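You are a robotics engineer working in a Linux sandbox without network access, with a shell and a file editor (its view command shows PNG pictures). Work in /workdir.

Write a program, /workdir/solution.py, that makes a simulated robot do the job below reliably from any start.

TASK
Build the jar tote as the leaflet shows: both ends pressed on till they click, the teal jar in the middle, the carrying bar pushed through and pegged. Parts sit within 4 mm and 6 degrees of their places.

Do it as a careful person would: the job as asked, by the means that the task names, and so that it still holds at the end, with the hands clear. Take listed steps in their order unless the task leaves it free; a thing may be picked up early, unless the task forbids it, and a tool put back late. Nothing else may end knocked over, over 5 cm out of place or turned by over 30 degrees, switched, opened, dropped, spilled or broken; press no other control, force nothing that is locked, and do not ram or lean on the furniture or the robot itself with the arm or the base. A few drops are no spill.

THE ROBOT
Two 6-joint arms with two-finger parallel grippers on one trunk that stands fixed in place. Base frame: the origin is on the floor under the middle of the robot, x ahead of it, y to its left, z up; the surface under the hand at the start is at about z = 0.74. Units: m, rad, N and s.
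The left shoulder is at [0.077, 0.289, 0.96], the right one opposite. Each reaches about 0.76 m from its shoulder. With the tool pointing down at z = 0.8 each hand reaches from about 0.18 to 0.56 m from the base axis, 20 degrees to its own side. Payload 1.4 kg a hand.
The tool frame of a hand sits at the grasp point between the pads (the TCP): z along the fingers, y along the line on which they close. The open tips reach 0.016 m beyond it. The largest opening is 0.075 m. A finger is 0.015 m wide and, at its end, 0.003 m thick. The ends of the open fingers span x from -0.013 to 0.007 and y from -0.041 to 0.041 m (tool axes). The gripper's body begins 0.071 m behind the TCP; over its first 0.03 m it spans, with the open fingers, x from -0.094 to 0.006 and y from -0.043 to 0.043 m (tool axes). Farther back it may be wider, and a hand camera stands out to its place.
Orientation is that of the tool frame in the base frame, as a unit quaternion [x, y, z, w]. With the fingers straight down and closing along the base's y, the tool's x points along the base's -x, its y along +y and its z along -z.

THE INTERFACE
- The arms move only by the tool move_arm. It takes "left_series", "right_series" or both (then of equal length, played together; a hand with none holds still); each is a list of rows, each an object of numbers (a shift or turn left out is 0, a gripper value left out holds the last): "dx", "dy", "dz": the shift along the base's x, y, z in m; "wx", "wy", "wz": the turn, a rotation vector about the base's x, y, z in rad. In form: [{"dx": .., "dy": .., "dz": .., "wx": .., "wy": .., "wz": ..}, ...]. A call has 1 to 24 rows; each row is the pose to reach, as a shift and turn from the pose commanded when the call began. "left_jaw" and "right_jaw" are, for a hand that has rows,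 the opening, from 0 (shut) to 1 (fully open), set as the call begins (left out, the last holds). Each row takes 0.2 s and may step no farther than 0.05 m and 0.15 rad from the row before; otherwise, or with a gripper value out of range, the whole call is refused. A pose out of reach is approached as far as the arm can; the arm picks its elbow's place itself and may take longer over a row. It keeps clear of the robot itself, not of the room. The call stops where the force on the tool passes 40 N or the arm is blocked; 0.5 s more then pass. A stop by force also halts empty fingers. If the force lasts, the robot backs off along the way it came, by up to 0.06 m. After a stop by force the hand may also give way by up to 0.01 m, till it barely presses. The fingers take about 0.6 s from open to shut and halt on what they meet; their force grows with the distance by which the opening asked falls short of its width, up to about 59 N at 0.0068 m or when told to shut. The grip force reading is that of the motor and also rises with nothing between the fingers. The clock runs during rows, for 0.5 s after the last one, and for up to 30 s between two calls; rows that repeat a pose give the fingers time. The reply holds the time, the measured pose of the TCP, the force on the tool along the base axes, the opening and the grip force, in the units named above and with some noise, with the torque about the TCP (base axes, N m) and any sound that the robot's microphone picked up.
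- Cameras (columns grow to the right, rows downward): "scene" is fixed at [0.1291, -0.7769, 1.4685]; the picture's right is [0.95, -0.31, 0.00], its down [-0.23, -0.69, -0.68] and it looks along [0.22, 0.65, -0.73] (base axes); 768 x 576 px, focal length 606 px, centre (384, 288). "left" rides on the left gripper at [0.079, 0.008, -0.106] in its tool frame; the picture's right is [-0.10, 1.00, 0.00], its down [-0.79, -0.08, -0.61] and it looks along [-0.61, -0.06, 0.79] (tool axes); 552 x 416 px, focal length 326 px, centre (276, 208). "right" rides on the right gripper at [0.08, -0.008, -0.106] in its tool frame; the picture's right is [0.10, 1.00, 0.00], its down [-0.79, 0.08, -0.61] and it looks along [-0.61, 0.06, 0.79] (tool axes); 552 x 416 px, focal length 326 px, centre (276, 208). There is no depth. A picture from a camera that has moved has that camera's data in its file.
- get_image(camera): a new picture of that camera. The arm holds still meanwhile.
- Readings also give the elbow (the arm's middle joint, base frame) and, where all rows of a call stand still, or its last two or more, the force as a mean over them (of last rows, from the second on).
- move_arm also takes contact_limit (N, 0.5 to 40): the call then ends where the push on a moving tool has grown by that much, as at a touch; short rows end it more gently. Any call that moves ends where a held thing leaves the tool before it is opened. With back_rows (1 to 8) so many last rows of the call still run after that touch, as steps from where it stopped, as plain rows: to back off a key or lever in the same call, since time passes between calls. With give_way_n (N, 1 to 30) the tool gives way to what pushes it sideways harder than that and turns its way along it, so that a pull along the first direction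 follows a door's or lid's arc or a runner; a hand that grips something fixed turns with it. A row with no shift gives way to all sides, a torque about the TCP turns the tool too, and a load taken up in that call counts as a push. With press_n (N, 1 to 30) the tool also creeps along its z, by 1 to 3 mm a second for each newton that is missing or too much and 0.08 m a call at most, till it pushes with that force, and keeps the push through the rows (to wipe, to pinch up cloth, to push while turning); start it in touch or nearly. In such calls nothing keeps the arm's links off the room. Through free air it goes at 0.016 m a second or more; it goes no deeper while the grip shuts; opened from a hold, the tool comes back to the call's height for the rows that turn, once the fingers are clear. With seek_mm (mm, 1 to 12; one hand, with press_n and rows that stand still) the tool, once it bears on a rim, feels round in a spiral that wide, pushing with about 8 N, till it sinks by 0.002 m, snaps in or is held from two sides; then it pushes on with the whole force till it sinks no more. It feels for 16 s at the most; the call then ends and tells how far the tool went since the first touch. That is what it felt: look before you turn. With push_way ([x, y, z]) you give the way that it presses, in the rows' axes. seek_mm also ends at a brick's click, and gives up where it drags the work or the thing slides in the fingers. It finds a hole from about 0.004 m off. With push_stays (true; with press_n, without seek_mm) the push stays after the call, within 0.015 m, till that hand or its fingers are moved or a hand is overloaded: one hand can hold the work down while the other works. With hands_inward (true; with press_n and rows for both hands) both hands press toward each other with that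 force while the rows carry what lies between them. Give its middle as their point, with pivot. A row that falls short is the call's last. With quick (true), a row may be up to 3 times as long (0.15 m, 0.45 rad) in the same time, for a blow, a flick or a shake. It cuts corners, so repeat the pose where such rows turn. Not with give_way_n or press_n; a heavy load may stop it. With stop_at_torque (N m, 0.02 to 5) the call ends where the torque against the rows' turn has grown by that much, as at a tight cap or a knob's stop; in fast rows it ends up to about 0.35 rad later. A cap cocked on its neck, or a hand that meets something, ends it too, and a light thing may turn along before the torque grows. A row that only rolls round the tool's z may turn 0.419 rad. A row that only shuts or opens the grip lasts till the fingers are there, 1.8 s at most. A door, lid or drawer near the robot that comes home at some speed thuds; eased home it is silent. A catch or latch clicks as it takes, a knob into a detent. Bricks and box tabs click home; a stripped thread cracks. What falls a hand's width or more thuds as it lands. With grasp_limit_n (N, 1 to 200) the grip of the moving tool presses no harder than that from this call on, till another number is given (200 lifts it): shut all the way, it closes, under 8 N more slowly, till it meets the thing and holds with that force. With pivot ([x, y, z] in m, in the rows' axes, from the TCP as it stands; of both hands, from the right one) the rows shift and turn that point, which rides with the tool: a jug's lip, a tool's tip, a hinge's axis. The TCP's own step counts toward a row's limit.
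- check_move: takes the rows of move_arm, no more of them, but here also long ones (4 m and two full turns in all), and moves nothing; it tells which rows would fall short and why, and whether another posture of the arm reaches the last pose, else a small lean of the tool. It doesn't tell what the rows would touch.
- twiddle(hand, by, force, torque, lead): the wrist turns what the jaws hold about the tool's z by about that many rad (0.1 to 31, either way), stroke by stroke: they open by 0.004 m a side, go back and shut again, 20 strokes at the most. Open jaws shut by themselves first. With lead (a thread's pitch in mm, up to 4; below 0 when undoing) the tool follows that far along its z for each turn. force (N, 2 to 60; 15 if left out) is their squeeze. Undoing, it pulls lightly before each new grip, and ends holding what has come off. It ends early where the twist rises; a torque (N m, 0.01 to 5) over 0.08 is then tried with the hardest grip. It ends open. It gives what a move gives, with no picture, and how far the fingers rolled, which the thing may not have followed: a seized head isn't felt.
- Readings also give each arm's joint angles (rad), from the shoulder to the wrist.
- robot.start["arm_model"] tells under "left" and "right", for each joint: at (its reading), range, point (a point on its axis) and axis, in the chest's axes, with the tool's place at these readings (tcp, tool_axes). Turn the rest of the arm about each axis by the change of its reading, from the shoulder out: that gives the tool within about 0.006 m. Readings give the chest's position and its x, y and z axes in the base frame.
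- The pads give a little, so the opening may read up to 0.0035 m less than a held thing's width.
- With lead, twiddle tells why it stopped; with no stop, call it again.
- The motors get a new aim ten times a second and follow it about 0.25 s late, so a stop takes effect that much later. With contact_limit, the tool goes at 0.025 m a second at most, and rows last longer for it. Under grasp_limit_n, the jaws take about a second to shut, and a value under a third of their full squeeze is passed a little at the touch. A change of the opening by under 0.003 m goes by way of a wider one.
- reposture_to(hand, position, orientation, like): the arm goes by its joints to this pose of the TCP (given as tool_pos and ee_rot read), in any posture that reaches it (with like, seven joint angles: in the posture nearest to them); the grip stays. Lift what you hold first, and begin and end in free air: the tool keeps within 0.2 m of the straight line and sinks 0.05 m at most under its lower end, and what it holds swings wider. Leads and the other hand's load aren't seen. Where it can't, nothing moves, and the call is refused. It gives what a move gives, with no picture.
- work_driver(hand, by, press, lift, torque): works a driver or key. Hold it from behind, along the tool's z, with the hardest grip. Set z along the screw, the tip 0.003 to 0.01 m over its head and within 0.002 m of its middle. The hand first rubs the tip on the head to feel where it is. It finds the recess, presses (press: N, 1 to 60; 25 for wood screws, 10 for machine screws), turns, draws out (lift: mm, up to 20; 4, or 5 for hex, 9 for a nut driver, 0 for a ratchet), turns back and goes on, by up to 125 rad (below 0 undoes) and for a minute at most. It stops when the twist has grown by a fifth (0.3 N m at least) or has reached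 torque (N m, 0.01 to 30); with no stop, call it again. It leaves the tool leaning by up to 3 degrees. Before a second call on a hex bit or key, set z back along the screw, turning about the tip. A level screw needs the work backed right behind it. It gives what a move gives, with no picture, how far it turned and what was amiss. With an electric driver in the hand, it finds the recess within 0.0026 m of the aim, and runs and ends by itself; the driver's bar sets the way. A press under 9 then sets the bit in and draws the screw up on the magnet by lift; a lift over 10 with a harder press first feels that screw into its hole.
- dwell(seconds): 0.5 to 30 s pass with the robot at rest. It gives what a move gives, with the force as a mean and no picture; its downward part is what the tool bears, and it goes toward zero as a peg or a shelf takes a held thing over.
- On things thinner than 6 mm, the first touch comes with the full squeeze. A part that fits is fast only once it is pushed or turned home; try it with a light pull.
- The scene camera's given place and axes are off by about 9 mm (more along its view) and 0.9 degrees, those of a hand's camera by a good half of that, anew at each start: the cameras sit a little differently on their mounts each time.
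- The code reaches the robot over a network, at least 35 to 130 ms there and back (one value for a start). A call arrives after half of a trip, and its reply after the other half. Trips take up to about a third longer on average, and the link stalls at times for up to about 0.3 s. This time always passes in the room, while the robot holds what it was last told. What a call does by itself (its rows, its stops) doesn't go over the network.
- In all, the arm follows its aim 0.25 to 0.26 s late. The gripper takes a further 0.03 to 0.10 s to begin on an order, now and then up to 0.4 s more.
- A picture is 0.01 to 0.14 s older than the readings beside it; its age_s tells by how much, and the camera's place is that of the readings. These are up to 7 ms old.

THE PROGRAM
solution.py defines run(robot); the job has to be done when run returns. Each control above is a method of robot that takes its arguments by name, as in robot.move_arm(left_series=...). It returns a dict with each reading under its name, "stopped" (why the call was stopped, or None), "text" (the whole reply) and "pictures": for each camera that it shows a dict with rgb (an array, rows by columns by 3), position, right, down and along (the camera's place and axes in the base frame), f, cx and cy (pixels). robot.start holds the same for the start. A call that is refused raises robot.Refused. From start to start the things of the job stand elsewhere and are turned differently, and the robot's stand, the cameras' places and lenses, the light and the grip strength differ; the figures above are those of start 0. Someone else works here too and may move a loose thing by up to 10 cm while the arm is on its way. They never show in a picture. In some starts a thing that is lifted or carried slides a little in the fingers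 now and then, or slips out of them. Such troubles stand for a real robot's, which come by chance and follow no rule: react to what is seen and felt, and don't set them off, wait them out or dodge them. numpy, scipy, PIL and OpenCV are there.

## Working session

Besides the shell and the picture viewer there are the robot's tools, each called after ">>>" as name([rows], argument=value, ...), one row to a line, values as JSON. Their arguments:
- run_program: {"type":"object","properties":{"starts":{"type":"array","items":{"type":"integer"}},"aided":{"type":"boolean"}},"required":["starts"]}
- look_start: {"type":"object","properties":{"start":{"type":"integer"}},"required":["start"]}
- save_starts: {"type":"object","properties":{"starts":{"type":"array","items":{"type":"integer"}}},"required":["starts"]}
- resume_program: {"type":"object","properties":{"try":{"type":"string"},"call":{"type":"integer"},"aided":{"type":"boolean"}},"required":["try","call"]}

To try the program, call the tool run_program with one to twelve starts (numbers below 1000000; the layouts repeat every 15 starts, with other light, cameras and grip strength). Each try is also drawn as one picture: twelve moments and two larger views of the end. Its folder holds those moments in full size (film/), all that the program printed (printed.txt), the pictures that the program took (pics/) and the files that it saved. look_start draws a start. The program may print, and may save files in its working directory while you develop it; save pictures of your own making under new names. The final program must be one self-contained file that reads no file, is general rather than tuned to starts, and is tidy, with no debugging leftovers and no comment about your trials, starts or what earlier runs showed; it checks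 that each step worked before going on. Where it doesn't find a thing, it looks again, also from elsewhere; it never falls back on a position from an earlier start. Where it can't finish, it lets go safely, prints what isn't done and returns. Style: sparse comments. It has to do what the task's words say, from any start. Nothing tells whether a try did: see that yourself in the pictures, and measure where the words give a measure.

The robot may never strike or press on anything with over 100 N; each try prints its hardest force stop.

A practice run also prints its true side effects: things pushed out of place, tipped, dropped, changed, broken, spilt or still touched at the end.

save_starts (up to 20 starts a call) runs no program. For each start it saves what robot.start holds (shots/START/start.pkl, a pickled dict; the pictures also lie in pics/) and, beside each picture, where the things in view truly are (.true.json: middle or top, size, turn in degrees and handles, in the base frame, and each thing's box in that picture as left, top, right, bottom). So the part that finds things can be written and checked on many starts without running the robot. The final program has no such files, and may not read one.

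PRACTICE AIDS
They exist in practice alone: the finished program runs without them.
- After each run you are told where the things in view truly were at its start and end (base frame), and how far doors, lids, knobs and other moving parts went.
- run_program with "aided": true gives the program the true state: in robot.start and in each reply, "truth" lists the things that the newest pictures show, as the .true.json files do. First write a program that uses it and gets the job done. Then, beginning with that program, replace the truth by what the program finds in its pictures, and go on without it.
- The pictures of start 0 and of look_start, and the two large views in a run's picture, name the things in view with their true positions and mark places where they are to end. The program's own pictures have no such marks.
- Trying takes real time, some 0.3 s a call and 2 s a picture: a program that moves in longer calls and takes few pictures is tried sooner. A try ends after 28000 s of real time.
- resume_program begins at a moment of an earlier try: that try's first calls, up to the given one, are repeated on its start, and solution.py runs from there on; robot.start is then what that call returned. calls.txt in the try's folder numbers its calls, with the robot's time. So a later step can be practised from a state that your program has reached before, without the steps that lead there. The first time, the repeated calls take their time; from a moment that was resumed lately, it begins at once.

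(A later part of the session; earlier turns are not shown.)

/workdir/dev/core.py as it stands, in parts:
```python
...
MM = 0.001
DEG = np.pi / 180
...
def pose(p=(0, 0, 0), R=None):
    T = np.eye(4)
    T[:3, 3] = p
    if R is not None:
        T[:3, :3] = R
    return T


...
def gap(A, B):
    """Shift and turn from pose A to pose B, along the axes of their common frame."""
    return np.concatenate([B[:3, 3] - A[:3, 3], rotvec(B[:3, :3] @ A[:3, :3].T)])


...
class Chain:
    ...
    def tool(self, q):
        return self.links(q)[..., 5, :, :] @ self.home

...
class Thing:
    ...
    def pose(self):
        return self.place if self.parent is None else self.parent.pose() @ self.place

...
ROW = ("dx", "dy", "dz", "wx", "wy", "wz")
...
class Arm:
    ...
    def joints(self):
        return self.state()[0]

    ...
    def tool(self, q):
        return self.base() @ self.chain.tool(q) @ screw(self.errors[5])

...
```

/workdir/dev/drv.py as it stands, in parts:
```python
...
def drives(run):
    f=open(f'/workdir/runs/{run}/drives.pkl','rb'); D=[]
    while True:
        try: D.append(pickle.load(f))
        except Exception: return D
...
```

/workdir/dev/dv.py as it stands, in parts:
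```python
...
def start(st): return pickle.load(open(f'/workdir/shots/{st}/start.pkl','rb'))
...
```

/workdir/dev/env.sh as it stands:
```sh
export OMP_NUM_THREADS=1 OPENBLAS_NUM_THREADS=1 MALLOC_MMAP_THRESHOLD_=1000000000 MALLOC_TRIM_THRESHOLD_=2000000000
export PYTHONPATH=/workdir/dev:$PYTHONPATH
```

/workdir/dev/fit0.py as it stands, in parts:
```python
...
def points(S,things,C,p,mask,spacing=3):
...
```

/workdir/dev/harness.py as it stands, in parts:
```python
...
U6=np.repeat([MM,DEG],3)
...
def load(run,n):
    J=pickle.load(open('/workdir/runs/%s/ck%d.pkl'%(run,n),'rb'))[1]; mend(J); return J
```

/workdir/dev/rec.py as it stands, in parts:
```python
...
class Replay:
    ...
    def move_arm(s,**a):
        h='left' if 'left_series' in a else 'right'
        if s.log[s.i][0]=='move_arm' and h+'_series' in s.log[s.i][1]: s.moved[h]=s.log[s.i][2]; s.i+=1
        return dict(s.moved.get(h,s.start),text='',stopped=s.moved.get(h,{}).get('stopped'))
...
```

>>> resume_program(try="038_start250", call=109, aided=true)

```text
start 250: the program ran to its end; ended at 696 s after 184 calls; force stops 0; side effects: none; picture: runs/040_start250/film.png
truly, at the start (base frame, m): tote floor middle [0.422, -0.079, 0.751], turned -91.0 degrees; turned peg middle [0.296, -0.146, 0.766], turned 76.0 degrees; turned peg middle [0.299, -0.476, 0.766], turned -126.0 degrees; side slat middle [0.552, -0.05, 0.754], turned 93.0 degrees; side slat middle [0.616, -0.087, 0.754], turned -95.0 degrees; side slat middle [0.287, 0.134, 0.754], turned -93.0 degrees; side slat middle [0.354, 0.225, 0.754], turned -87.0 degrees; painted jar middle [0.57, -0.322, 0.77], turned 25.0 degrees; painted jar middle [0.34, -0.313, 0.77], turned 63.0 degrees; painted jar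 middle [0.452, -0.367, 0.77], turned -31.0 degrees; carrying bar middle [0.505, -0.246, 0.748], turned 1.0 degrees; tote end middle [0.524, 0.238, 0.833], turned -62.0 degrees; tote end middle [0.557, 0.176, 0.833], turned -62.0 degrees; slotted stand middle [0.54, 0.207, 0.758], turned -62.0 degrees; peg block middle [0.345, -0.405, 0.754], turned -90.0 degrees
truly, at the end (base frame, m): tote floor middle [0.422, -0.077, 0.751], turned -91.0 degrees; turned peg middle [0.296, -0.146, 0.766], turned 76.0 degrees; turned peg middle [0.299, -0.476, 0.766], turned -126.0 degrees; side slat middle [0.553, -0.05, 0.754], turned 93.0 degrees; side slat middle [0.63, -0.089, 0.746], turned -96.0 degrees; side slat middle [0.34, 0.224, 0.746], turned -87.0 degrees; painted jar middle [0.57, -0.322, 0.77], turned 25.0 degrees; painted jar middle [0.452, -0.367, 0.77], turned -31.0 degrees; carrying bar middle [0.505, -0.246, 0.748], turned 1.0 degrees; tote end middle [0.423, -0.192, 0.839], turned -91.0 degrees; tote end middle [0.423, 0.038, 0.838], turned -91.0 degrees; peg block middle [0.345, -0.405, 0.754], turned -90.0 degrees; small pink t-shirt middle [0.422, -0.606, 0.766]; slotted stand middle [0.54, 0.204, 0.758], turned -65.0 degrees
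127 TROUBLE the end is not where it was
135 TROUBLE the end is not where it was
143 TROUBLE the end is not where it was
159 TROUBLE the fingers missed the end
174 TROUBLE the end is not where it was
186 TROUBLE the left arm was stopped: out of reach
279 TROUBLE the fingers missed the slat
291 TROUBLE the fingers missed the slat
293 UNDONE ['lower slat', 'upper slat', 'upper slat', 'jar', 'teal jar', 'jar', "bar's first end", 'p troubles 8 MB 203
```

```bash
cd /workdir/dev; . ./env.sh; cut -c1-190 ../runs/040_start250/live.txt | grep -v "holes\|checkpoint\|watch " | sed -n 6,150p
```

```text
[119 t257 c5] verified slat 1 0 0.3341 [ 0.63 -0.09  0.75] [0. 1. 0.]
[119 t257 c7] regrasp 0 3.25 inf 92
[123 t270 c7]    wide end 0.62 139 -> 0.78 171 [-0.4 -2.  -9.4  4.3 -0.5 -0.5]
[123 t270 c7] look left end+*0.78/0.9/171
[126 t276 c8] look right end-*0.26/0.9/247
[126 t276 c8] confirm [-0.11 -1.09 -1.09]
[127 t278 c8] TROUBLE the end is not where it was
[127 t278 c10] regrasp 0 3.25 inf 68
[131 t290 c10] look left end+*0.71/0.7/172
[134 t296 c11] look right end-*0.16/0.9/229
[134 t296 c11] confirm [ 0.97 -1.01 -0.9 ]
[135 t298 c11] TROUBLE the end is not where it was
[135 t298 c13] regrasp 0 3.25 inf 66
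[139 t309 c14] look left end+*0.70/0.8/162
[142 t314 c14]    wide end 0.19 255 -> 0.93 238 [ 9.7 -2.5 -0.6 -0.2  5.6 12.8]
[142 t314 c14] look right end+*0.93/0.9/238
[142 t314 c14] confirm [  3.41 -11.09   2.85]
[143 t316 c14] TROUBLE the end is not where it was
[143 t316 c16] regrasp 0 3.25 inf 74
[146 t325 c16] look left end+*0.95/0.9/144
[149 t330 c16] look right end+*0.91/0.7/256
[149 t330 c16] confirm [ 1.5   0.04 -0.53]
[151 t333 c17]    swept end 0.27 318 -> 0.89 284 [ 0.   0.3 -2.   3.  -0.   0. ]
[151 t333 c17] look right end+*0.89/0.8/284
[151 t333 c17] confirm [ 2.62 -4.54  3.48]
[155 t342 c18] at grasp [ 5.2 -3.8 -1.4 -0.5 -0.6 -1.5]
[156 t343 c18] width 0.0002
[159 t350 c18] TROUBLE the fingers missed the end
[159 t350 c19] regrasp 0 15.09 inf 71
[159 t350 c20] regrasp 0.2 15.09 21.78 78
[164 t368 c21]    wide end 0.82 151 -> 0.92 147 [ 0.   1.   0.5  1.3 -0.5 -0.1]
[164 t368 c21] look left sta+0.74/0.8/250 end+*0.92/0.9/147
[168 t376 c21] look left sla+0.86/0.7/79 sta+0.84/0.8/195 end-*0.21/1.0/174
[168 t376 c24] plan end 7.863 right [ 0. 48.  8.] [ 0.   -0.94  0.34] tip 0
[173 t395 c24] look right sta+0.78/0.5/269 end-*0.38/0.8/152
[173 t395 c24] confirm [ 1.53 -1.92 -0.46]
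[174 t397 c24] TROUBLE the end is not where it was
[174 t397 c24] lost end [0.49 0.33 0.78]
[178 t410 c27] found end [0.49 0.33 0.75] [-1.  0. -0.] 0.98 0.98 194 merit 0.12 0.25
[180 t416 c28] look left flo+*0.96/0.6/151 sla+0.98/0.8/181 sta+0.79/0.7/116 end+*0.99/0.9/368
[182 t420 c29] look left flo+*0.93/0.7/312 sla+1.00/0.8/97 sla+0.90/0.8/108 bar+0.87/0.4/59 sta+0.88/0.7/351 sla+0.96/0.8/60 end+*0.99/1.0/232
[182 t420 c29] verified end 2 0 0.404 [0.49 0.33 0.75] [-1.  0.  0.]
[182 t420 c29] plan end 7.504 left [ -4.   0. 133.] [ 1.  0. -0.] tip 0
[185 t428 c29] look left sta+0.82/0.6/407 end+*0.93/0.9/224
[185 t428 c29] confirm [ 4.45 -0.09  2.  ]
[186 t430 c29] TROUBLE the left arm was stopped: out of reach
[186 t430 c29] plan end 6.165 left [ -4.   0. 133.] [ 1.  0. -0.] tip 0
[190 t440 c30] look left sta+0.83/0.7/393 end+*0.97/0.9/303
[190 t440 c30] confirm [-0.94 -1.24 -0.67]
[192 t443 c30] look left sta+0.79/0.7/349 end+*0.94/0.9/275
[192 t443 c30] confirm [-0.77 -0.01  0.07]
[196 t450 c30] at grasp [ 0.4 -0.2 -1.7 -0.2  0.2 -0.2]
[197 t452 c30] width 0.0439
[199 t454 c31] look left sta+0.90/0.6/348 end+*0.80/0.9/315
[199 t454 c31] hold [-0.1 -0.7 -2.  -0.2 -0.  -0.3]
[203 t469 c31] look left flo?* end+*0.78/0.9/314
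[203 t469 c31]    hover [[-8.6, -9.0, -9.2], [-8.8, -9.1, -7.8]] tilt [2.1 2.7 0.3] sd 1.34  F [-0.2 -0.4 -1.2]
[205 t473 c32] look left flo?* end+*0.78/0.9/314
[209 t484 c33] look right flo+*1.03/0.6/407 sla+0.69/0.9/29 sla+0.96/0.8/46 end+*1.01/1.0/325
[209 t484 c33]    view [[-8.9, -7.5, -11.0], [-8.9, -7.5, -10.4]] tilt [1.  2.6 0. ] sd 0.25  F [-2.2  0.2  1.4]
[209 t484 c33]    high [[-8.9, -7.5, -11.0], [-8.9, -7.5, -10.4]] tilt [1.  2.6 0. ] sd 0.25  F [-2.2  0.2  1.4]
[211 t493 c33]    near [[-7.8, -4.5, -3.2], [-7.0, -4.5, -1.7]] tilt [ 2.1  2.  -1.1] sd 1.07  F [-2.4  1.2  2. ]
[215 t506 c33]    near [[-6.9, -1.0, -3.3], [-6.3, -1.0, -2.2]] tilt [ 1.6  1.5 -0.8] sd 1.20  F [-1.8  1.4  2.4]
[218 t516 c33]    near [[-3.6, 1.2, -3.1], [-3.0, 1.2, -2.2]] tilt [ 1.3  1.  -0.9] sd 1.23  F [-1.9  0.8  3.9]
[220 t523 c33]    near [[-2.6, 1.4, -10.7], [-2.5, 1.4, -9.7]] tilt [ 1.4  1.2 -0.2] sd 1.27  F [-0.3 -1.7  1.2]
[222 t531 c33]    near [[-3.5, 0.6, -12.3], [-3.7, 0.6, -11.9]] tilt [0.7 1.2 0.3] sd 1.29  F [-1.5 -1.3  1.1]
[224 t538 c33]    near [[-2.9, -0.4, -9.4], [-2.9, -0.4, -9.1]] tilt [ 0.5  0.8 -0.1] sd 1.31  F [-1.3  1.8  2.1]
[225 t540 c33]    in [[-1.8, -0.1, -4.0], [-1.9, -0.1, -3.7]] tilt [0.5 0.4 0. ] sd 1.31  F [-2.6  0.6  0.6]
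[226 t542 c33]    >>  snap 
[226 t542 c33]    press 4 [[-1.4, -0.8, 0.3], [-1.4, -0.8, 0.1]] tilt [-0.2  0.4 -0.1] sd 1.32  F [-3.1  2.9 10.1]
[230 t547 c34] look left flo?* end+*0.91/1.0/221
[231 t547 c34] look right flo+*1.02/0.6/377 sla+0.78/0.9/34 sla+0.92/0.7/44 end+*0.97/1.0/306
[231 t547 c34] left [-0.  -0.  -0.1  0.   0.  -0. ] 0 True
[231 t547 c38] plan lower slat 0.4843 right [-45.   0.  14.] [ 0.17  0.   -0.98] tip 0
[236 t569 c39] look right sla+*0.90/0.8/209 sla+0.96/0.8/113
[236 t569 c39] confirm [ 2.25 -2.14 -0.44]
[238 t571 c39] look right sla+*0.98/0.9/218 sla+0.92/0.8/99
[238 t571 c39] confirm [1.31 2.43 0.15]
[239 t573 c39] at grasp [-1.  -0.8  0.1 -0.1  0.1  0.2]
[240 t575 c39] width 0.0112
[242 t578 c39]    wide slat 0.79 168 -> 0.97 167 [-0.2 -2.8  5.2  0.5 -0.5 -0.1]
[242 t578 c39] look right sla+*0.97/0.7/167 sla+0.91/0.8/118
[242 t578 c39] hold [ 1.5 -0.5  6.8  0.1 -0.2  0.6]
[246 t591 c41] look right flo+*0.92/0.7/352 sla+*0.96/0.7/167 sla+1.00/0.8/171 sla+0.93/0.8/155
[246 t591 c41]    hover [[-0.2, -0.2, 0.2], [-0.2, -0.2, -0.2]] tilt [ 0.4 -0.1 -0. ] sd 0.87  F [-0.4  0.2  0. ]
[248 t592 c41] look right flo+*0.93/0.7/358 sla+*0.96/0.7/168 sla+0.99/0.8/182 sla+0.93/0.8/153
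[248 t592 c41]    high [[-0.7, 0.4, -0.8], [-0.7, 0.4, -1.1]] tilt [ 0.3 -0.1  0. ] sd 0.75  F [1.8 0.6 0.9]
[249 t594 c41]    near [[-0.1, -0.3, -1.7], [-0.1, -0.2, -0.9]] tilt [-0.4  0.2 -0. ] sd 0.84  F [-1.3 -0.4  0.9]
[250 t594 c41]    wide floor 0.64 365 -> 0.90 359 [-0.1  0.  -0.2 -0.1 -0.1 -0.1]
[250 t594 c41] look right flo+*0.90/0.7/359 sla+*0.97/0.7/168 sla+0.98/0.8/194 sla+0.93/0.8/148
[250 t594 c41]    seen [[-1.5, 1.1, -1.6], [-1.5, 0.9, -2.0]] tilt [-0.1 -0.1  0.1] sd 0.68  F [-1.3 -0.4  0.9]
[252 t598 c41]    near [[-0.2, -0.2, 1.5], [-0.2, -0.5, 1.2]] tilt [-0.1 -0.1  0.1] sd 0.85  F [1.4 1.4 0. ]
[253 t598 c42] look right flo+*0.89/0.7/363 sla+*0.97/0.7/169 sla+0.99/0.8/191 sla+0.93/0.8/152
[253 t598 c42]    seen [[-0.3, 1.1, 1.4], [-0.3, 1.6, 0.7]] tilt [ 0.1 -0.2 -0.1] sd 0.62  F [1.4 1.4 0. ]
[254 t601 c42]    in [[0.4, -0.2, 0.4], [0.4, 1.1, 0.1]] tilt [ 0.1 -0.1 -0.4] sd 0.84  F [-0.4  0.1  1. ]
[255 t601 c42] look right flo+*0.84/0.7/352 sla+*0.97/0.7/153 sla+0.98/0.8/203 sla+0.96/0.8/150
[255 t601 c42]    seen [[0.3, 0.4, 1.1], [0.2, 3.4, 0.5]] tilt [ 0.6 -0.2 -0.8] sd 0.59  F [-0.4  0.1  1. ]
[257 t607 c42]    in [[-0.5, -0.6, -0.1], [-0.5, -0.9, -1.2]] tilt [-0.1 -0.3  0.1] sd 0.88  F [-5.2 -2.7 -0.7]
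[258 t607 c42] look right flo+*0.77/0.7/329 sla+*0.97/0.7/143 sla+1.00/0.8/220 sla+0.93/0.8/157
[258 t607 c42]    seen [[-1.8, 0.5, -0.0], [-1.8, 0.1, -1.6]] tilt [ 0.1 -0.4  0.1] sd 0.52  F [-5.2 -2.7 -0.7]
[259 t611 c43]    in [[-1.3, -1.4, 4.1], [-1.3, -0.0, 5.2]] tilt [-0.1  0.3 -0.4] sd 0.98  F [-2.7 -2.1  2.7]
[260 t611 c43] look right flo+*0.87/0.7/363 sla+*0.91/0.7/95 sla+0.85/0.8/228 sla+0.96/0.8/114
[260 t611 c43]    seen [[-2.1, 0.1, 4.4], [-2.1, 1.2, 5.5]] tilt [ 0.   0.3 -0.3] sd 0.52  F [-2.7 -2.1  2.7]
[264 t616 c43] look right flo+*0.70/0.8/421 sla+*0.98/0.9/161 sla+0.92/0.8/200 sla+0.96/0.8/155
[264 t616 c43] left [-0.2  0.2  0.   0.2  0.  -0.1] 0 True
[264 t616 c45] plan lower slat 0.4897 left [-45.   0.  14.] [ 0.17  0.   -0.98] tip 0
[269 t634 c45] look left sla+*0.89/0.9/170 sta+0.77/0.7/407
[269 t634 c45] confirm [-0.73  0.42 -0.39]
[271 t638 c46] look left sla+*0.80/0.8/190 sta+0.73/0.7/299
[271 t638 c46] confirm [-0.28  0.98 -0.54]
[275 t652 c46] at grasp [40.9 -7.7  0.5 -1.5 -9.1  4.4]
[276 t654 c46] width 0
[279 t662 c46] TROUBLE the fingers missed the slat
[279 t662 c48] plan lower slat 0.6217 left [-45.   0.  14.] [ 0.17  0.   -0.98] tip 0
[281 t668 c49] look left sla+*0.91/0.9/153 sta+0.78/0.7/416
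[281 t668 c49] confirm [-0.86  0.06 -0.04]
[283 t672 c49] look left sla+*0.79/0.9/163 sta+0.74/0.7/316
[283 t672 c49] confirm [-0.82 -0.   -0.51]
[287 t682 c49] at grasp [25.9 -2.4  0.4 -0.5 -6.3  0.7]
[288 t684 c49] width 0
[291 t690 c49] TROUBLE the fingers missed the slat
[293 t696 c49] UNDONE ['lower slat', 'upper slat', 'upper slat', 'jar', 'teal jar', 'jar', "bar's first end", 'peg', 'peg'] troubles 8 MB 203
```

```bash
cd /workdir/dev; . ./env.sh; grep -n "out of reach" ../runs/0[23]*/live.txt ../runs/04*/live.txt ../runs/037*/printed.txt | cut -c1-400 | tail -20; grep -n "^\[18[56] " ../runs/040_start250/live.txt | cut -c1-700; python - <<'EOF'
from harness import *
f=open('/workdir/runs/040_start250/drives.pkl','rb'); w=load('040_start250',186).world; a=w.arms[0]
print('low',a.chain.low,'high',a.chain.high)
while True:
    try: d=pickle.load(f)
    except EOFError: break
    if d['h']=='left' and d['n']>=180: print(d['n'],'aim',d['aim'].round(2),'aim-read',((d['aim']-d['read'])*1e3).round(),'trail',(d['trail'][:,0]*1e3).round(),'gap',(gap(a.chain.tool(d['read']),a.chain.tool(d['aim']))/U6).round(1),'F',d['F'])
EOF
```

```text
../runs/040_start250/live.txt:67:[186 t430 c29] TROUBLE the left arm was stopped: out of reach
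../runs/037_start252/printed.txt:2:Setback: the right arm was stopped: out of reach.
../runs/037_start252/printed.txt:3:Setback: the right arm was stopped: out of reach.
../runs/037_start252/printed.txt:6:Setback: the right arm was stopped: out of reach.
../runs/037_start252/printed.txt:7:Setback: the right arm was stopped: out of reach.
../runs/037_start252/printed.txt:8:Setback: the right arm was stopped: out of reach.
../runs/037_start252/printed.txt:9:Setback: the right arm was stopped: out of reach.
65:[185 t428 c29] look left sta+0.82/0.6/407 end+*0.93/0.9/224
66:[185 t428 c29] confirm [ 4.45 -0.09  2.  ]
67:[186 t430 c29] TROUBLE the left arm was stopped: out of reach
68:[186 t430 c29] == checkpoint 6
69:[186 t430 c29] holes 4 [ 0. -0.  1.]
70:[186 t430 c29] plan end 6.165 left [ -4.   0. 133.] [ 1.  0. -0.] tip 0
low [-3.02 -1.54 -1.54 -3.11 -1.54 -2.06] high [ 2.58  2.06  1.48 -0.03  1.54  2.06]
181 aim [-0.03  0.36  0.32 -0.97 -0.3  -0.42] aim-read [ -3. -39.  31. -22.  -6.  13.] trail [-13. -13.   2.   2.   5.   7.] gap [-2.1 -2.5  6.5 -0.6 -1.4  0.4] F [2.9, -0.8, 0.2]
184 aim [ 0.1   1.26 -1.08 -0.14  0.01  0.16] aim-read [  -2. -114.  195. -106.   13.    6.] trail [-11. -18.  11.  -4.   4.   6.] gap [ 0.5  1.1  7.2  0.9 -1.3  0.2] F [-0.3, -0.3, -1.5]
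189 aim [ 0.1   1.24 -1.04 -0.17  0.01  0.15] aim-read [ -3. -34. -23.  17.  -0.  11.] trail [ -9. -34.  27.  -4.   5.   3.] gap [ 6.8 -1.2 20.7  0.2 -2.3  0.5] F [-4.4, -0.2, 0.0]
191 aim [ 0.1   1.19 -0.95 -0.27 -0.02  0.16] aim-read [ -7. -68.  24.  -8.   3.  11.] trail [ -8. -49.  -8.  20.  -6.   5.] gap [ 7.  -2.7 25.9  0.4 -3.   0.2] F [6.2, 0.2, -0.6]
193 aim [ 0.08  1.25 -0.89 -0.36  0.    0.15] aim-read [-12. -67.  67. -36.  15.   2.] trail [ -8. -50.   5.  10.   2.   4.] gap [ 4.  -3.  15.2  1.1 -2.  -0.6] F [-1.8, -0.2, 1.8]
194 aim [ 0.09  1.21 -0.88 -0.37  0.01  0.15] aim-read [ -9. -93.  45. -20.  16.   1.] trail [ -8. -62.  19.  -4.   4.   4.] gap [10.3 -1.  32.5  1.3 -3.8 -0.5] F [5.8, 0.0, -0.3]
195 aim [ 0.09  1.2  -0.87 -0.37  0.01  0.15] aim-read [ -10. -101.   58.  -27.   15.    5.] trail [ -8. -66.  24.  -7.   6.   4.] gap [ 9.8 -1.4 33.   1.3 -3.9 -0.3] F [4.3, 1.3, -0.5]
196 aim [ 0.09  1.2  -0.87 -0.38  0.01  0.14] aim-read [  -9. -104.   62.  -29.   16.    2.] trail [ -8. -71.  31. -10.   7.   4.] gap [ 9.6 -1.  33.4  1.3 -3.9 -0.4] F [-0.2, -0.7, -1.4]
198 aim [ 0.09  1.16 -0.98 -0.22  0.    0.15] aim-read [-11. -74. -24.  31.   9.   8.] trail [ -8. -75.  36. -13.   7.   6.] gap [ 8.9 -3.3 39.9  0.9 -3.7 -0.2] F [1.5, -0.9, -2.1]
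202 aim [-0.24  0.56  0.67 -2.84 -1.35 -0.01] aim-read [   6.   19.  -28. -215.  -19.  206.] trail [ -8. -75.  36. -13.   7.   6.] gap [ 6.5 -2.1 23.7 -3.  -0.6 -0.6] F [-0.2, -0.4, -1.2]
204 aim [-0.23  0.62  0.64 -2.9  -1.36  0.02] aim-read [   6.   13.  -32. -237.  -14.  219.] trail [ -3. -59.  21. -28.  -0.  24.] gap [ 9.1 -2.3 28.5 -3.2 -1.7 -0.2] F [-2.2, 0.2, 1.4]
211 aim [-0.23  0.67  0.63 -2.93 -1.36  0.03] aim-read [   5.   39.  -35. -252.    5.  243.] trail [ -1. -46.   8. -41.  -2.  38.] gap [10.6 -2.3 20.  -2.9  0.1  0.7] F [-2.4, 1.2, 2.0]
213 aim [-0.23  0.66  0.62 -2.93 -1.34  0.04] aim-read [   5.   30.  -40. -242.    2.  230.] trail [ -1. -35.  -2. -53.   2.  50.] gap [11.7 -2.9 24.7 -3.3 -0.9  0.5] F [-2.6, 0.7, 1.6]
215 aim [-0.23  0.69  0.61 -2.96 -1.36  0.05] aim-read [   1.   36.  -36. -223.   10.  214.] trail [ -0. -24. -10. -64.  -0.  61.] gap [ 9.9 -3.5 18.3 -2.6 -0.2  0.7] F [-1.8, 1.4, 2.4]
216 aim [-0.24  0.68  0.6  -2.95 -1.34  0.06] aim-read [  -4.   22.  -30. -214.   12.  207.] trail [ -1. -14. -15. -74.   4.  71.] gap [ 7.9 -5.3 21.9 -2.8 -0.5  0.5] F [-2.1, 1.5, 1.9]
218 aim [-0.23  0.71  0.6  -2.98 -1.34  0.07] aim-read [   4.   31.  -26. -203.   27.  194.] trail [ -1.  -8. -16. -84.   5.  81.] gap [10.4 -1.8 16.1 -2.5  0.1  1.8] F [-1.9, 0.8, 3.9]
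219 aim [-0.24  0.69  0.62 -2.97 -1.33  0.08] aim-read [   2.   19.  -24. -175.   12.  195.] trail [ -1.  -3. -16. -94.   8.  91.] gap [ 6.5 -2.3 17.5 -2.4  1.2  0.8] F [0.0, -1.0, 2.8]
220 aim [-0.24  0.71  0.6  -3.   -1.35  0.09] aim-read [   7.   18.  -34. -201.   -1.  223.] trail [  -1.   -1.  -16. -104.    8.  100.] gap [ 8.1 -1.1 22.7 -2.7  0.7  0.4] F [-0.3, -1.7, 1.2]
221 aim [-0.23  0.66  0.6  -2.99 -1.35  0.1 ] aim-read [   9.   -5.  -34. -230.   -6.  239.] trail [  -1.   -0.  -19. -113.    7.  109.] gap [ 9.2 -0.8 35.5 -3.4 -1.3  0.1] F [1.0, -0.5, -3.5]
222 aim [-0.23  0.72  0.6  -3.01 -1.35  0.11] aim-read [   8.   16.  -38. -215.   -8.  229.] trail [   1.    2.  -20. -122.    6.  119.] gap [ 8.3 -1.2 26.2 -3.  -0.1 -0.1] F [-1.5, -1.3, 1.1]
223 aim [-0.23  0.67  0.6  -3.01 -1.35  0.12] aim-read [   4.   -4.  -39. -230.   -5.  230.] trail [   1.    2.  -23. -131.    4.  128.] gap [ 8.9 -2.8 36.  -3.4 -2.  -0.2] F [2.0, -1.3, -2.6]
224 aim [-0.24  0.72  0.59 -3.03 -1.35  0.13] aim-read [  -4.   15.  -40. -205.   -2.  217.] trail [   1.    4.  -24. -141.    4.  137.] gap [ 6.4 -5.3 25.7 -2.8 -0.4 -0.4] F [-1.3, 1.8, 2.1]
225 aim [-0.24  0.75  0.59 -3.07 -1.34  0.14] aim-read [  -3.   20.  -42. -186.   11.  193.] trail [   1.    3.  -26. -150.    4.  146.] gap [ 8.9 -4.8 22.3 -2.7 -0.5  0.3] F [-2.6, 0.6, 0.6]
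226 aim [-0.24  0.79  0.6  -3.05 -1.34  0.14] aim-read [  -3.   51.  -25. -160.    7.  180.] trail [   1.    3.  -26. -150.    4.  146.] gap [ 1.8 -3.1  2.8 -1.7  2.8  0.2] F [-3.1, 2.9, 10.1]
227 aim [-0.23  0.74  0.6  -3.04 -1.35  0.1 ] aim-read [   0.   12.  -30. -165.    6.  164.] trail [   1.    3.  -26. -150.    4.  146.] gap [ 7.2 -3.  20.  -2.3 -0.8  0.3] F [2.8, -0.5, 1.5]
229 aim [-0.23  0.59  0.63 -2.88 -1.36  0.05] aim-read [   4.   -9.  -25. -201.   -8.  214.] trail [   1.    3.  -26. -150.    4.  146.] gap [ 6.  -2.2 31.7 -2.9 -0.9 -0.2] F [1.3, -1.1, -1.4]
233 aim [ 0.01 -0.36  0.4  -0.63  0.    0.13] aim-read [-14. -12. -97.  49.  17.  14.] trail [   0.    4.  -29. -163.    3.  146.] gap [ 6.4 -1.3 31.3  0.5 -3.4  0.4] F [-0.4, 0.1, -1.2]
268 aim [-0.14  0.3   0.55 -1.04 -0.18 -1.28] aim-read [ 15. -44. -54.  96. -55. -27.] trail [  -7.    1.  -44. -148.    6.  128.] gap [ 5.1 -4.9 22.6 -2.8  0.  -1.2] F [-3.2, -0.3, 1.0]
270 aim [-0.11  0.38  0.59 -1.15 -0.2  -1.3 ] aim-read [ 22. -56. -41. 110. -59. -29.] trail [   4.  -16.  -52. -132.  -11.  111.] gap [ 1.1 -2.5 22.1 -2.9  0.8 -1. ] F [1.8, -0.5, 0.8]
272 aim [-0.13  0.44  0.61 -1.23 -0.21 -1.3 ] aim-read [ 14. -51. -21. 137. -67. -24.] trail [   8.  -28.  -51. -119.  -24.   98.] gap [-13.9  -4.3  14.8  -2.9   3.9  -1.3] F [1.2, 0.8, 4.5]
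273 aim [-0.13  0.41  0.62 -1.22 -0.22 -1.31] aim-read [ 13. -74. -27. 146. -59. -20.] trail [   8.  -38.  -45. -107.  -33.   86.] gap [-9.4 -4.3 23.2 -2.7  2.8 -1.1] F [2.7, -0.1, -0.1]
274 aim [-0.12  0.4   0.62 -1.21 -0.23 -1.32] aim-read [ 19. -73. -35. 139. -54. -21.] trail [  8. -45. -43. -97. -38.  76.] gap [-4.  -2.1 25.  -2.6  1.8 -0.7] F [0.0, -0.9, 0.4]
275 aim [-0.12  0.4   0.6  -1.2  -0.23 -1.34] aim-read [ 22. -76. -42. 105. -55. -30.] trail [ 11. -49. -43. -87. -40.  65.] gap [ 7.6 -2.7 28.9 -2.9 -0.7 -1. ] F [0.6, 0.0, -1.6]
278 aim [-0.1   0.32  0.59 -1.09 -0.23 -1.36] aim-read [ 22. -68. -54. 111. -53. -31.] trail [ 13. -53. -41. -77. -40.  56.] gap [ 7.2 -2.2 29.3 -2.8 -0.7 -1. ] F [2.6, -0.5, -1.6]
279 aim [-0.14  0.28  0.56 -1.19 -0.16 -1.2 ] aim-read [ 12. -72. -56.  94. -42.  -7.] trail [ 14. -53. -42. -67. -40.  46.] gap [ 9.5 -4.  32.9 -2.4 -1.6 -0.5] F [0.6, 0.4, -1.9]
280 aim [-0.1   0.25  0.55 -0.93 -0.23 -1.38] aim-read [ 22. -35. -65. 110. -59. -26.] trail [ 15. -55. -43. -57. -43.  35.] gap [ 3.9 -3.4 22.4 -3.1  0.6 -0.7] F [-0.9, -0.8, 1.4]
282 aim [-0.1   0.34  0.59 -1.06 -0.24 -1.39] aim-read [ 24. -45. -51. 107. -59. -30.] trail [ 16. -52. -52. -46. -45.  24.] gap [ 3.6 -2.6 21.6 -3.1  0.6 -0.7] F [0.6, 0.2, 2.0]
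284 aim [-0.13  0.42  0.61 -1.15 -0.24 -1.39] aim-read [ 14. -51. -44. 111. -57. -26.] trail [ 17. -54. -54. -36. -47.  14.] gap [ 2.  -5.3 21.  -2.9  1.  -1.1] F [-1.7, 1.5, 2.4]
285 aim [-0.12  0.39  0.61 -1.14 -0.24 -1.4 ] aim-read [ 21. -68. -46. 112. -56. -28.] trail [ 17. -56. -53. -26. -47.   7.] gap [ 6.  -3.4 26.8 -3.  -0.1 -0.8] F [1.1, 0.6, -0.6]
286 aim [-0.12  0.42  0.59 -1.13 -0.23 -1.4 ] aim-read [ 16. -55. -52. 115. -49. -28.] trail [ 17. -56. -54. -17. -47.   2.] gap [ 5.4 -3.7 24.2 -2.6  0.4 -1. ] F [-2.0, -0.2, 0.3]
287 aim [-0.12  0.39  0.61 -1.12 -0.22 -1.4 ] aim-read [ 18. -72. -47. 120. -46. -26.] trail [ 17. -58. -51.  -8. -47.  -2.] gap [ 5.  -2.8 28.  -2.5  0.1 -0.8] F [2.5, -1.3, -0.6]
290 aim [-0.1   0.31  0.57 -1.01 -0.24 -1.42] aim-read [ 26. -63. -70. 123. -59. -30.] trail [ 17. -59. -52.   2. -49.  -5.] gap [ 9.6 -2.7 30.8 -3.3 -0.6 -0.6] F [-0.6, -1.3, -1.5]
291 aim [-0.1   0.21  0.56 -1.02 -0.21 -1.35] aim-read [ 19. -59. -78. 116. -45.  -9.] trail [ 18. -57. -54.  11. -50.  -8.] gap [ 9.4 -2.3 33.  -2.5 -1.  -0. ] F [0.1, -0.5, -1.6]
293 aim [ 0.02 -0.42  0.37 -0.44 -0.05 -0.02] aim-read [ -9.  -7. -98.  45.   6.  15.] trail [ 17. -55. -58.  20. -51. -11.] gap [ 5.9 -1.5 29.1  0.  -3.4  0.4] F [0.0, -0.1, -1.3]
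```

```bash
cd /workdir/dev; . ./env.sh; cat ../runs/037_start252/printed.txt; cat > ../solution.py <<'EOF'
import sys; sys.path.insert(0,'/workdir/dev')
from core import *
np.set_printoptions(precision=1,suppress=True,linewidth=200)
U6=np.repeat([MM,DEG],3)
def run(robot):
    def rd(r): return pose(r['left_tool_pos'],Rotation.from_quat(r['left_ee_rot']).as_matrix())
    def mv(rows,**k):
        r=robot.move_arm(left_series=[dict(zip(ROW,map(float,x))) for x in rows],**k)
        print('   |',r['stopped'],'|',[l for l in r['text'].split('\n') if l.split(':')[0] not in r],[k for k in r if not k.startswith(('left','right','chest'))])
        return rd(r)
    T0=rd(robot.start); print(robot.start.keys())
    z=np.zeros(6)
    def line(v,n): return [np.r_[v]*(i+1)/n for i in range(n)]
    T=mv(line([0,.1,.1,0,-.5,0],8)); print('a',gap(T0,T)/U6); Ta=T
    T=mv(line([.2,0,0,0,0,0],8)); print('b',gap(Ta,T)/U6)
    T=mv(line([-.2,0,0,0,0,0],8)); print('back',gap(Ta,T)/U6); Ta=T
    for n in (20,12):
        T=mv(line([.48,0,0,0,0,0],n)); d=gap(Ta,T); print('far',d/U6)
        T2=mv([z]*3); print('still',gap(T,T2)/U6)
        T=mv(line(-d,12)); print('back by measured',gap(Ta,T)/U6)
        T=mv(line([.2,0,0,0,0,0],8)); T=mv(line([-.2,0,0,0,0,0],8)); print('again',gap(Ta,T)/U6); Ta=T
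    q=Rotation.from_matrix(Ta[:3,:3]).as_quat()
    for d in ([0,0,0],[0,0,.02],[0,0,.02]):
        r=robot.reposture_to(hand='left',position=list(map(float,Ta[:3,3]+d)),orientation=list(map(float,q)),like=robot.start['left_joint angles'])
        print([l for l in r['text'].split('\n') if l.split(':')[0] not in r],r['time'],gap(Ta,rd(r))/U6)
        T=mv([z]*3); print('still',gap(Ta,T)/U6)
    print(robot.check_move(left_series=[dict(dx=.6)]))
EOF
```

```text
Setback: the right arm was stopped: stopped in row 9 (right hand): the arm was blocked; the commanded pose is now the measured one.
Setback: the right arm was stopped: out of reach.
Setback: the right arm was stopped: out of reach.
Setback: the bar is not where it was.
Setback: the bar is not where it was.
Setback: the right arm was stopped: out of reach.
Setback: the right arm was stopped: out of reach.
Setback: the right arm was stopped: out of reach.
Setback: the right arm was stopped: out of reach.
Not done: bar's first end, peg, peg, peg
```

>>> run_program(starts=[0], aided=true)

```text
start 0: the program ran to its end; ended at 34 s after 20 calls; force stops 0; side effects: none; picture: runs/041_start0/film.png
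truly, at the start (base frame, m): tote floor middle [0.384, -0.024, 0.751], turned -91.0 degrees; turned peg middle [0.24, -0.507, 0.766], turned 113.0 degrees; turned peg middle [0.31, -0.492, 0.766], turned 152.0 degrees; side slat middle [0.481, -0.038, 0.754], turned -93.0 degrees; side slat middle [0.293, 0.004, 0.754], turned -90.0 degrees; side slat middle [0.237, 0.205, 0.754], turned -94.0 degrees; side slat middle [0.396, 0.268, 0.754], turned 96.0 degrees; painted jar middle [0.447, -0.324, 0.77], turned -41.0 degrees; painted jar middle [0.257, -0.313, 0.77], turned 3.0 degrees; painted jar middle [0.33, -0.315, 0.77], turned -101.0 degrees; carrying bar middle [0.402, -0.235, 0.748], turned -5.0 degrees; tote end middle [0.519, 0.258, 0.833], turned -99.0 degrees; tote end middle [0.508, 0.189, 0.833], turned -99.0 degrees; slotted stand middle [0.513, 0.224, 0.758], turned -99.0 degrees; peg block middle [0.295, -0.405, 0.754], turned -90.0 degrees; leaflet middle [0.713, 0.013, 0.873], turned -87.0 degrees
truly, at the end (base frame, m): tote floor middle [0.384, -0.024, 0.751], turned -91.0 degrees; turned peg middle [0.24, -0.507, 0.766], turned 113.0 degrees; turned peg middle [0.31, -0.492, 0.766], turned 152.0 degrees; side slat middle [0.481, -0.038, 0.754], turned -93.0 degrees; side slat middle [0.293, 0.004, 0.754], turned -90.0 degrees; side slat middle [0.237, 0.205, 0.754], turned -94.0 degrees; side slat middle [0.396, 0.268, 0.754], turned 96.0 degrees; painted jar middle [0.447, -0.324, 0.77], turned -41.0 degrees; painted jar middle [0.257, -0.313, 0.77], turned 3.0 degrees; painted jar middle [0.33, -0.315, 0.77], turned -101.0 degrees; carrying bar middle [0.402, -0.235, 0.748], turned -5.0 degrees; tote end middle [0.519, 0.258, 0.833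], turned -99.0 degrees; tote end middle [0.508, 0.189, 0.833], turned -99.0 degrees; peg block middle [0.295, -0.405, 0.754], turned -90.0 degrees; slotted stand middle [0.513, 0.224, 0.758], turned -99.0 degrees; leaflet middle [0.713, 0.013, 0.873], turned -87.0 degrees
rad; no clear posture reaches the last pose from here)', 'left hand would fall short': 'row 1 (row 1: joint 4 at its end (1 is at the shoulder); short by 0.389 m and 0.0 rad; no clear posture reaches the last pose from here)', 'truth': [{'name': 'tote floor', 'centre': [0.384, -0.024, 0.751], 'size': [0.26, 0.11, 0.023], 'yaw': -91.0, 'tilt': 0, 'foot_top_z': [0.74, 0.763]}, {'name': 'turned peg', 'centre': [0.24, -0.507, 0.766], 'size': [0.014, 0.014, 0.053], 'yaw': 113.0, 'tilt': 0, 'foot_top_z': [0.74, 0.793]}, {'name': 'turned peg', 'centre': [0.31, -0.492, 0.766], 'size': [0.014, 0.014, 0.053], 'yaw': 152.0, 'tilt': 0, 'foot_top_z': [0.74, 0.793]}, {'name': 'side slat', 'centre': [0.481, -0.038, 0.754], 'size': [0.254, 0.012, 0.028], 'yaw': -93.0, 'tilt': 0, 'foot_top_z': [0.74, 0.768]}, {'name': 'side slat', 'centre': [0.293, 0.004, 0.754], 'size': [0.254, 0.012, 0.028], 'yaw': -90.0, 'tilt': 0, 'foot_top_z': [0.74, 0.768]}, {'name': 'side slat', 'centre': [0.237, 0.205, 0.754], 'size': [0.254, 0.012, 0.028], 'yaw': -94.0, 'tilt': 0, 'foot_top_z': [0.74, 0.768]}, {'name': 'side slat', 'centre': [0.396, 0.268, 0.754], 'size': [0.254, 0.012, 0.028], 'yaw': 96.0, 'tilt': 0, 'foot_top_z': [0.74, 0.768]}, {'name': 'painted jar', 'centre': [0.447, -0.324, 0.77], 'size': [0.05, 0.05, 0.06], 'yaw': -41.0, 'tilt': 0, 'foot_top_z': [0.74, 0.8]}, {'name': 'painted jar', 'centre': [0.257, -0.313, 0.77], 'size': [0.05, 0.05, 0.06], 'yaw': 3.0, 'tilt': 0, 'foot_top_z': [0.74, 0.8]}, {'name': 'painted jar', 'centre':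 [0.33, -0.315, 0.77], 'size': [0.05, 0.05, 0.06], 'yaw': -101.0, 'tilt': 0, 'foot_top_z': [0.74, 0.8]}, {'name': 'carrying bar', 'centre': [0.402, -0.235, 0.748], 'size': [0.294, 0.016, 0.016], 'yaw': -5.0, 'tilt': 0, 'foot_top_z': [0.74, 0.756]}, {'name': 'tote end', 'centre': [0.519, 0.258, 0.833], 'size': [0.016, 0.11, 0.171], 'yaw': -99.0, 'tilt': 0, 'foot_top_z': [0.748, 0.919]}, {'name': 'tote end', 'centre': [0.508, 0.189, 0.833], 'size': [0.016, 0.11, 0.171], 'yaw': -99.0, 'tilt': 0, 'foot_top_z': [0.748, 0.919]}, {'name': 'peg block', 'centre': [0.295, -0.405, 0.754], 'size': [0.045, 0.1, 0.028], 'yaw': -90.0, 'tilt': 0, 'foot_top_z': [0.74, 0.768]}, {'name': 'slotted stand', 'centre': [0.513, 0.224, 0.758], 'size': [0.13, 0.13, 0.036], 'yaw': -99.0, 'tilt': 0, 'foot_top_z': [0.74, 0.776]}, {'name': 'leaflet', 'centre': [0.713, 0.013, 0.873], 'size': [0.42, 0.193, 0.265], 'yaw': -87.0, 'tilt': 0, 'foot_top_z': [0.74, 1.005]}], 'pictures': {}}
```

```bash
cd /workdir; cut -c1-600 runs/041_start0/printed.txt
```

```text
dict_keys(['stopped', 'text', 'time', 'left_tool_pos', 'left_ee_rot', 'left_force', 'left_wrist_torque', 'left_grip_width', 'left_grasp_force', 'left_joint angles', 'left_elbow', 'right_tool_pos', 'right_ee_rot', 'right_force', 'right_wrist_torque', 'right_grip_width', 'right_grasp_force', 'right_joint angles', 'right_elbow', 'chest position', 'chest axes', 'truth', 'pictures', 'arm_model'])
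   | None | [] ['stopped', 'text', 'time', 'truth', 'pictures']
a [ -0.6  98.6  98.1  -0.2 -27.9  -0.3]
   | None | [] ['stopped', 'text', 'time', 'truth', 'pictures']
b [200.4  -0.8   3.3   0.2  -1.5   0.3]
   | None | [] ['stopped', 'text', 'time', 'truth', 'pictures']
back [ 4.7 -0.8  4.4 -0.3 -0.9  0.1]
   | None | [] ['stopped', 'text', 'time', 'truth', 'pictures']
far [233.8  -0.4   2.8   0.   -1.6   0.4]
   | None | [] ['stopped', 'text', 'time', 'truth', 'pictures']
still [ 4.4 -0.9  2.8 -0.2 -1.3 -0.1]
   | None | [] ['stopped', 'text', 'time', 'truth', 'pictures']
back by measured [-0.4  3.3 -4.4 -0.2  1.4 -0.3]
   | None | [] ['stopped', 'text', 'time', 'truth', 'pictures']
   | None | [] ['stopped', 'text', 'time', 'truth', 'pictures']
again [-1.1  1.6 -3.2 -0.2  1.3 -0.3]
   | None | [] ['stopped', 'text', 'time', 'truth', 'pictures']
far [230.6  -3.3   6.2   0.   -2.1   0.4]
   | None | [] ['stopped', 'text', 'time', 'truth', 'pictures']
still [ 7.  -1.2  0.7 -0.4 -1.5  0. ]
   | None | [] ['stopped', 'text', 'time', 'truth', 'pictures']
back by measured [-3.1  4.2 -8.7  0.3  2.2 -0.3]
   | None | [] ['stopped', 'text', 'time', 'truth', 'pictures']
   | None | [] ['stopped', 'text', 'time', 'truth', 'pictures']
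again [-1.9  3.5 -9.   0.1  2.2 -0.2]
[] 28.7 [ 0.3  0.2 -0.1 -0.1  0.1  0.1]
   | None | [] ['stopped', 'text', 'time', 'truth', 'pictures']
still [ 0.2  0.2 -0.1 -0.1  0.1  0.1]
[] 30.7 [-0.8  0.1 18.9 -0.2 -0.1  0.1]
   | None | [] ['stopped', 'text', 'time', 'truth', 'pictures']
still [-0.8  0.1 18.9 -0.2 -0.1  0.1]
[] 32.6 [-0.7  0.1 19.  -0.2 -0.1  0.1]
   | None | [] ['stopped', 'text', 'time', 'truth', 'pictures']
still [-0.7  0.  19.1 -0.3 -0.2  0.1]
{'stopped': None, 'text': 'left hand would fall short: row 1 (row 1: joint 4 at its end (1 is at the shoulder); short by 0.389 m and 0.0 rad; no clear posture reaches the last pose from here)', 'left hand would fall short': 'row 1 (row 1: joint 4 at its end (1 is at the shoulder); short by 0.389 m and 0.0 rad; no clear posture reaches the last pose from here)', 'truth': [{'name': 'tote floor', 'centre': [0.384, -0.024, 0.751], 'size': [0.26, 0.11, 0.023], 'yaw': -91.0, 'tilt': 0, 'foot_top_z': [0.74, 0.763]}, {'name': 'turned peg', 'centre': [0.24, -0.507, 0.766], 'size': [0.014, 0.014, 0.053]
```

```bash
cd /workdir/dev; . ./env.sh; python - <<'EOF'
from harness import *
w=load('040_start250',186).world; a=w.arms[0]
print(a.reply['text']); print(gap(a.chain.tool(a.read),a.chain.tool(a.aim))/U6, a.read, a.aim, a.joints())
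fore=a.chain.points[3]-a.chain.points[2]; print(np.arctan2(fore[0],fore[2]), a.chain.points)
EOF
python looks.py 040_start250 800 123 126 134 142
```

```text
time: 429.6
left_tool_pos: [0.5389, 0.3385, 0.8264]
left_ee_rot: [-0.125, 0.992, -0.004, -0.003]
left_force: [-1.7, 0.2, 1.1]
left_wrist_torque: [-0.01, 0.01, -0.03]
left_grip_width: 0.0595
left_grasp_force: 0.0
left_joint angles: [-0.098, 1.351, 0.0, 0.267, 1.529, 1.562, 0.154]
left_elbow: [0.3335, 0.3285, 1.0195]
left hand out of reach, approached as far as the arm can: row 4 (row 4: joint 4 at its end (1 is at the shoulder); short by 0.003 m and 0.0 rad)
right_tool_pos: [0.2255, -0.4736, 1.0052]
right_ee_rot: [0.376, 0.901, -0.088, 0.197]
right_force: [1.6, -0.2, 1.3]
right_wrist_torque: [0.04, -0.01, 0.03]
right_grip_width: 0.0325
right_grasp_force: 0.0
right_joint angles: [-0.803, -0.354, 0.0, 2.03, 1.031, 1.576, -0.014]
right_elbow: [0.0084, -0.2459, 1.2069]
left joints allow a turn about the tool's z of: [2.269, -1.92]
chest position: [0.0, -0.0001, 0.9601]
chest axes: [[1.0, 0.0, 0.0], [0.0, 1.0, 0.0], [0.0, 0.0, 1.0]]
[ 1.91 -2.49 19.88  0.67 -1.53  0.13] [ 0.1   1.35 -1.31 -0.04 -0.01  0.15] [ 0.09  1.3  -1.29 -0.03  0.    0.16] [ 0.1   1.37 -1.3  -0.07 -0.    0.18]
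1.330705963595184 [[0.06 0.3  0.92]
 [0.08 0.3  0.96]
 [0.08 0.3  1.22]
 [0.33 0.3  1.28]
 [0.33 0.3  1.21]
 [0.33 0.3  1.21]]
```

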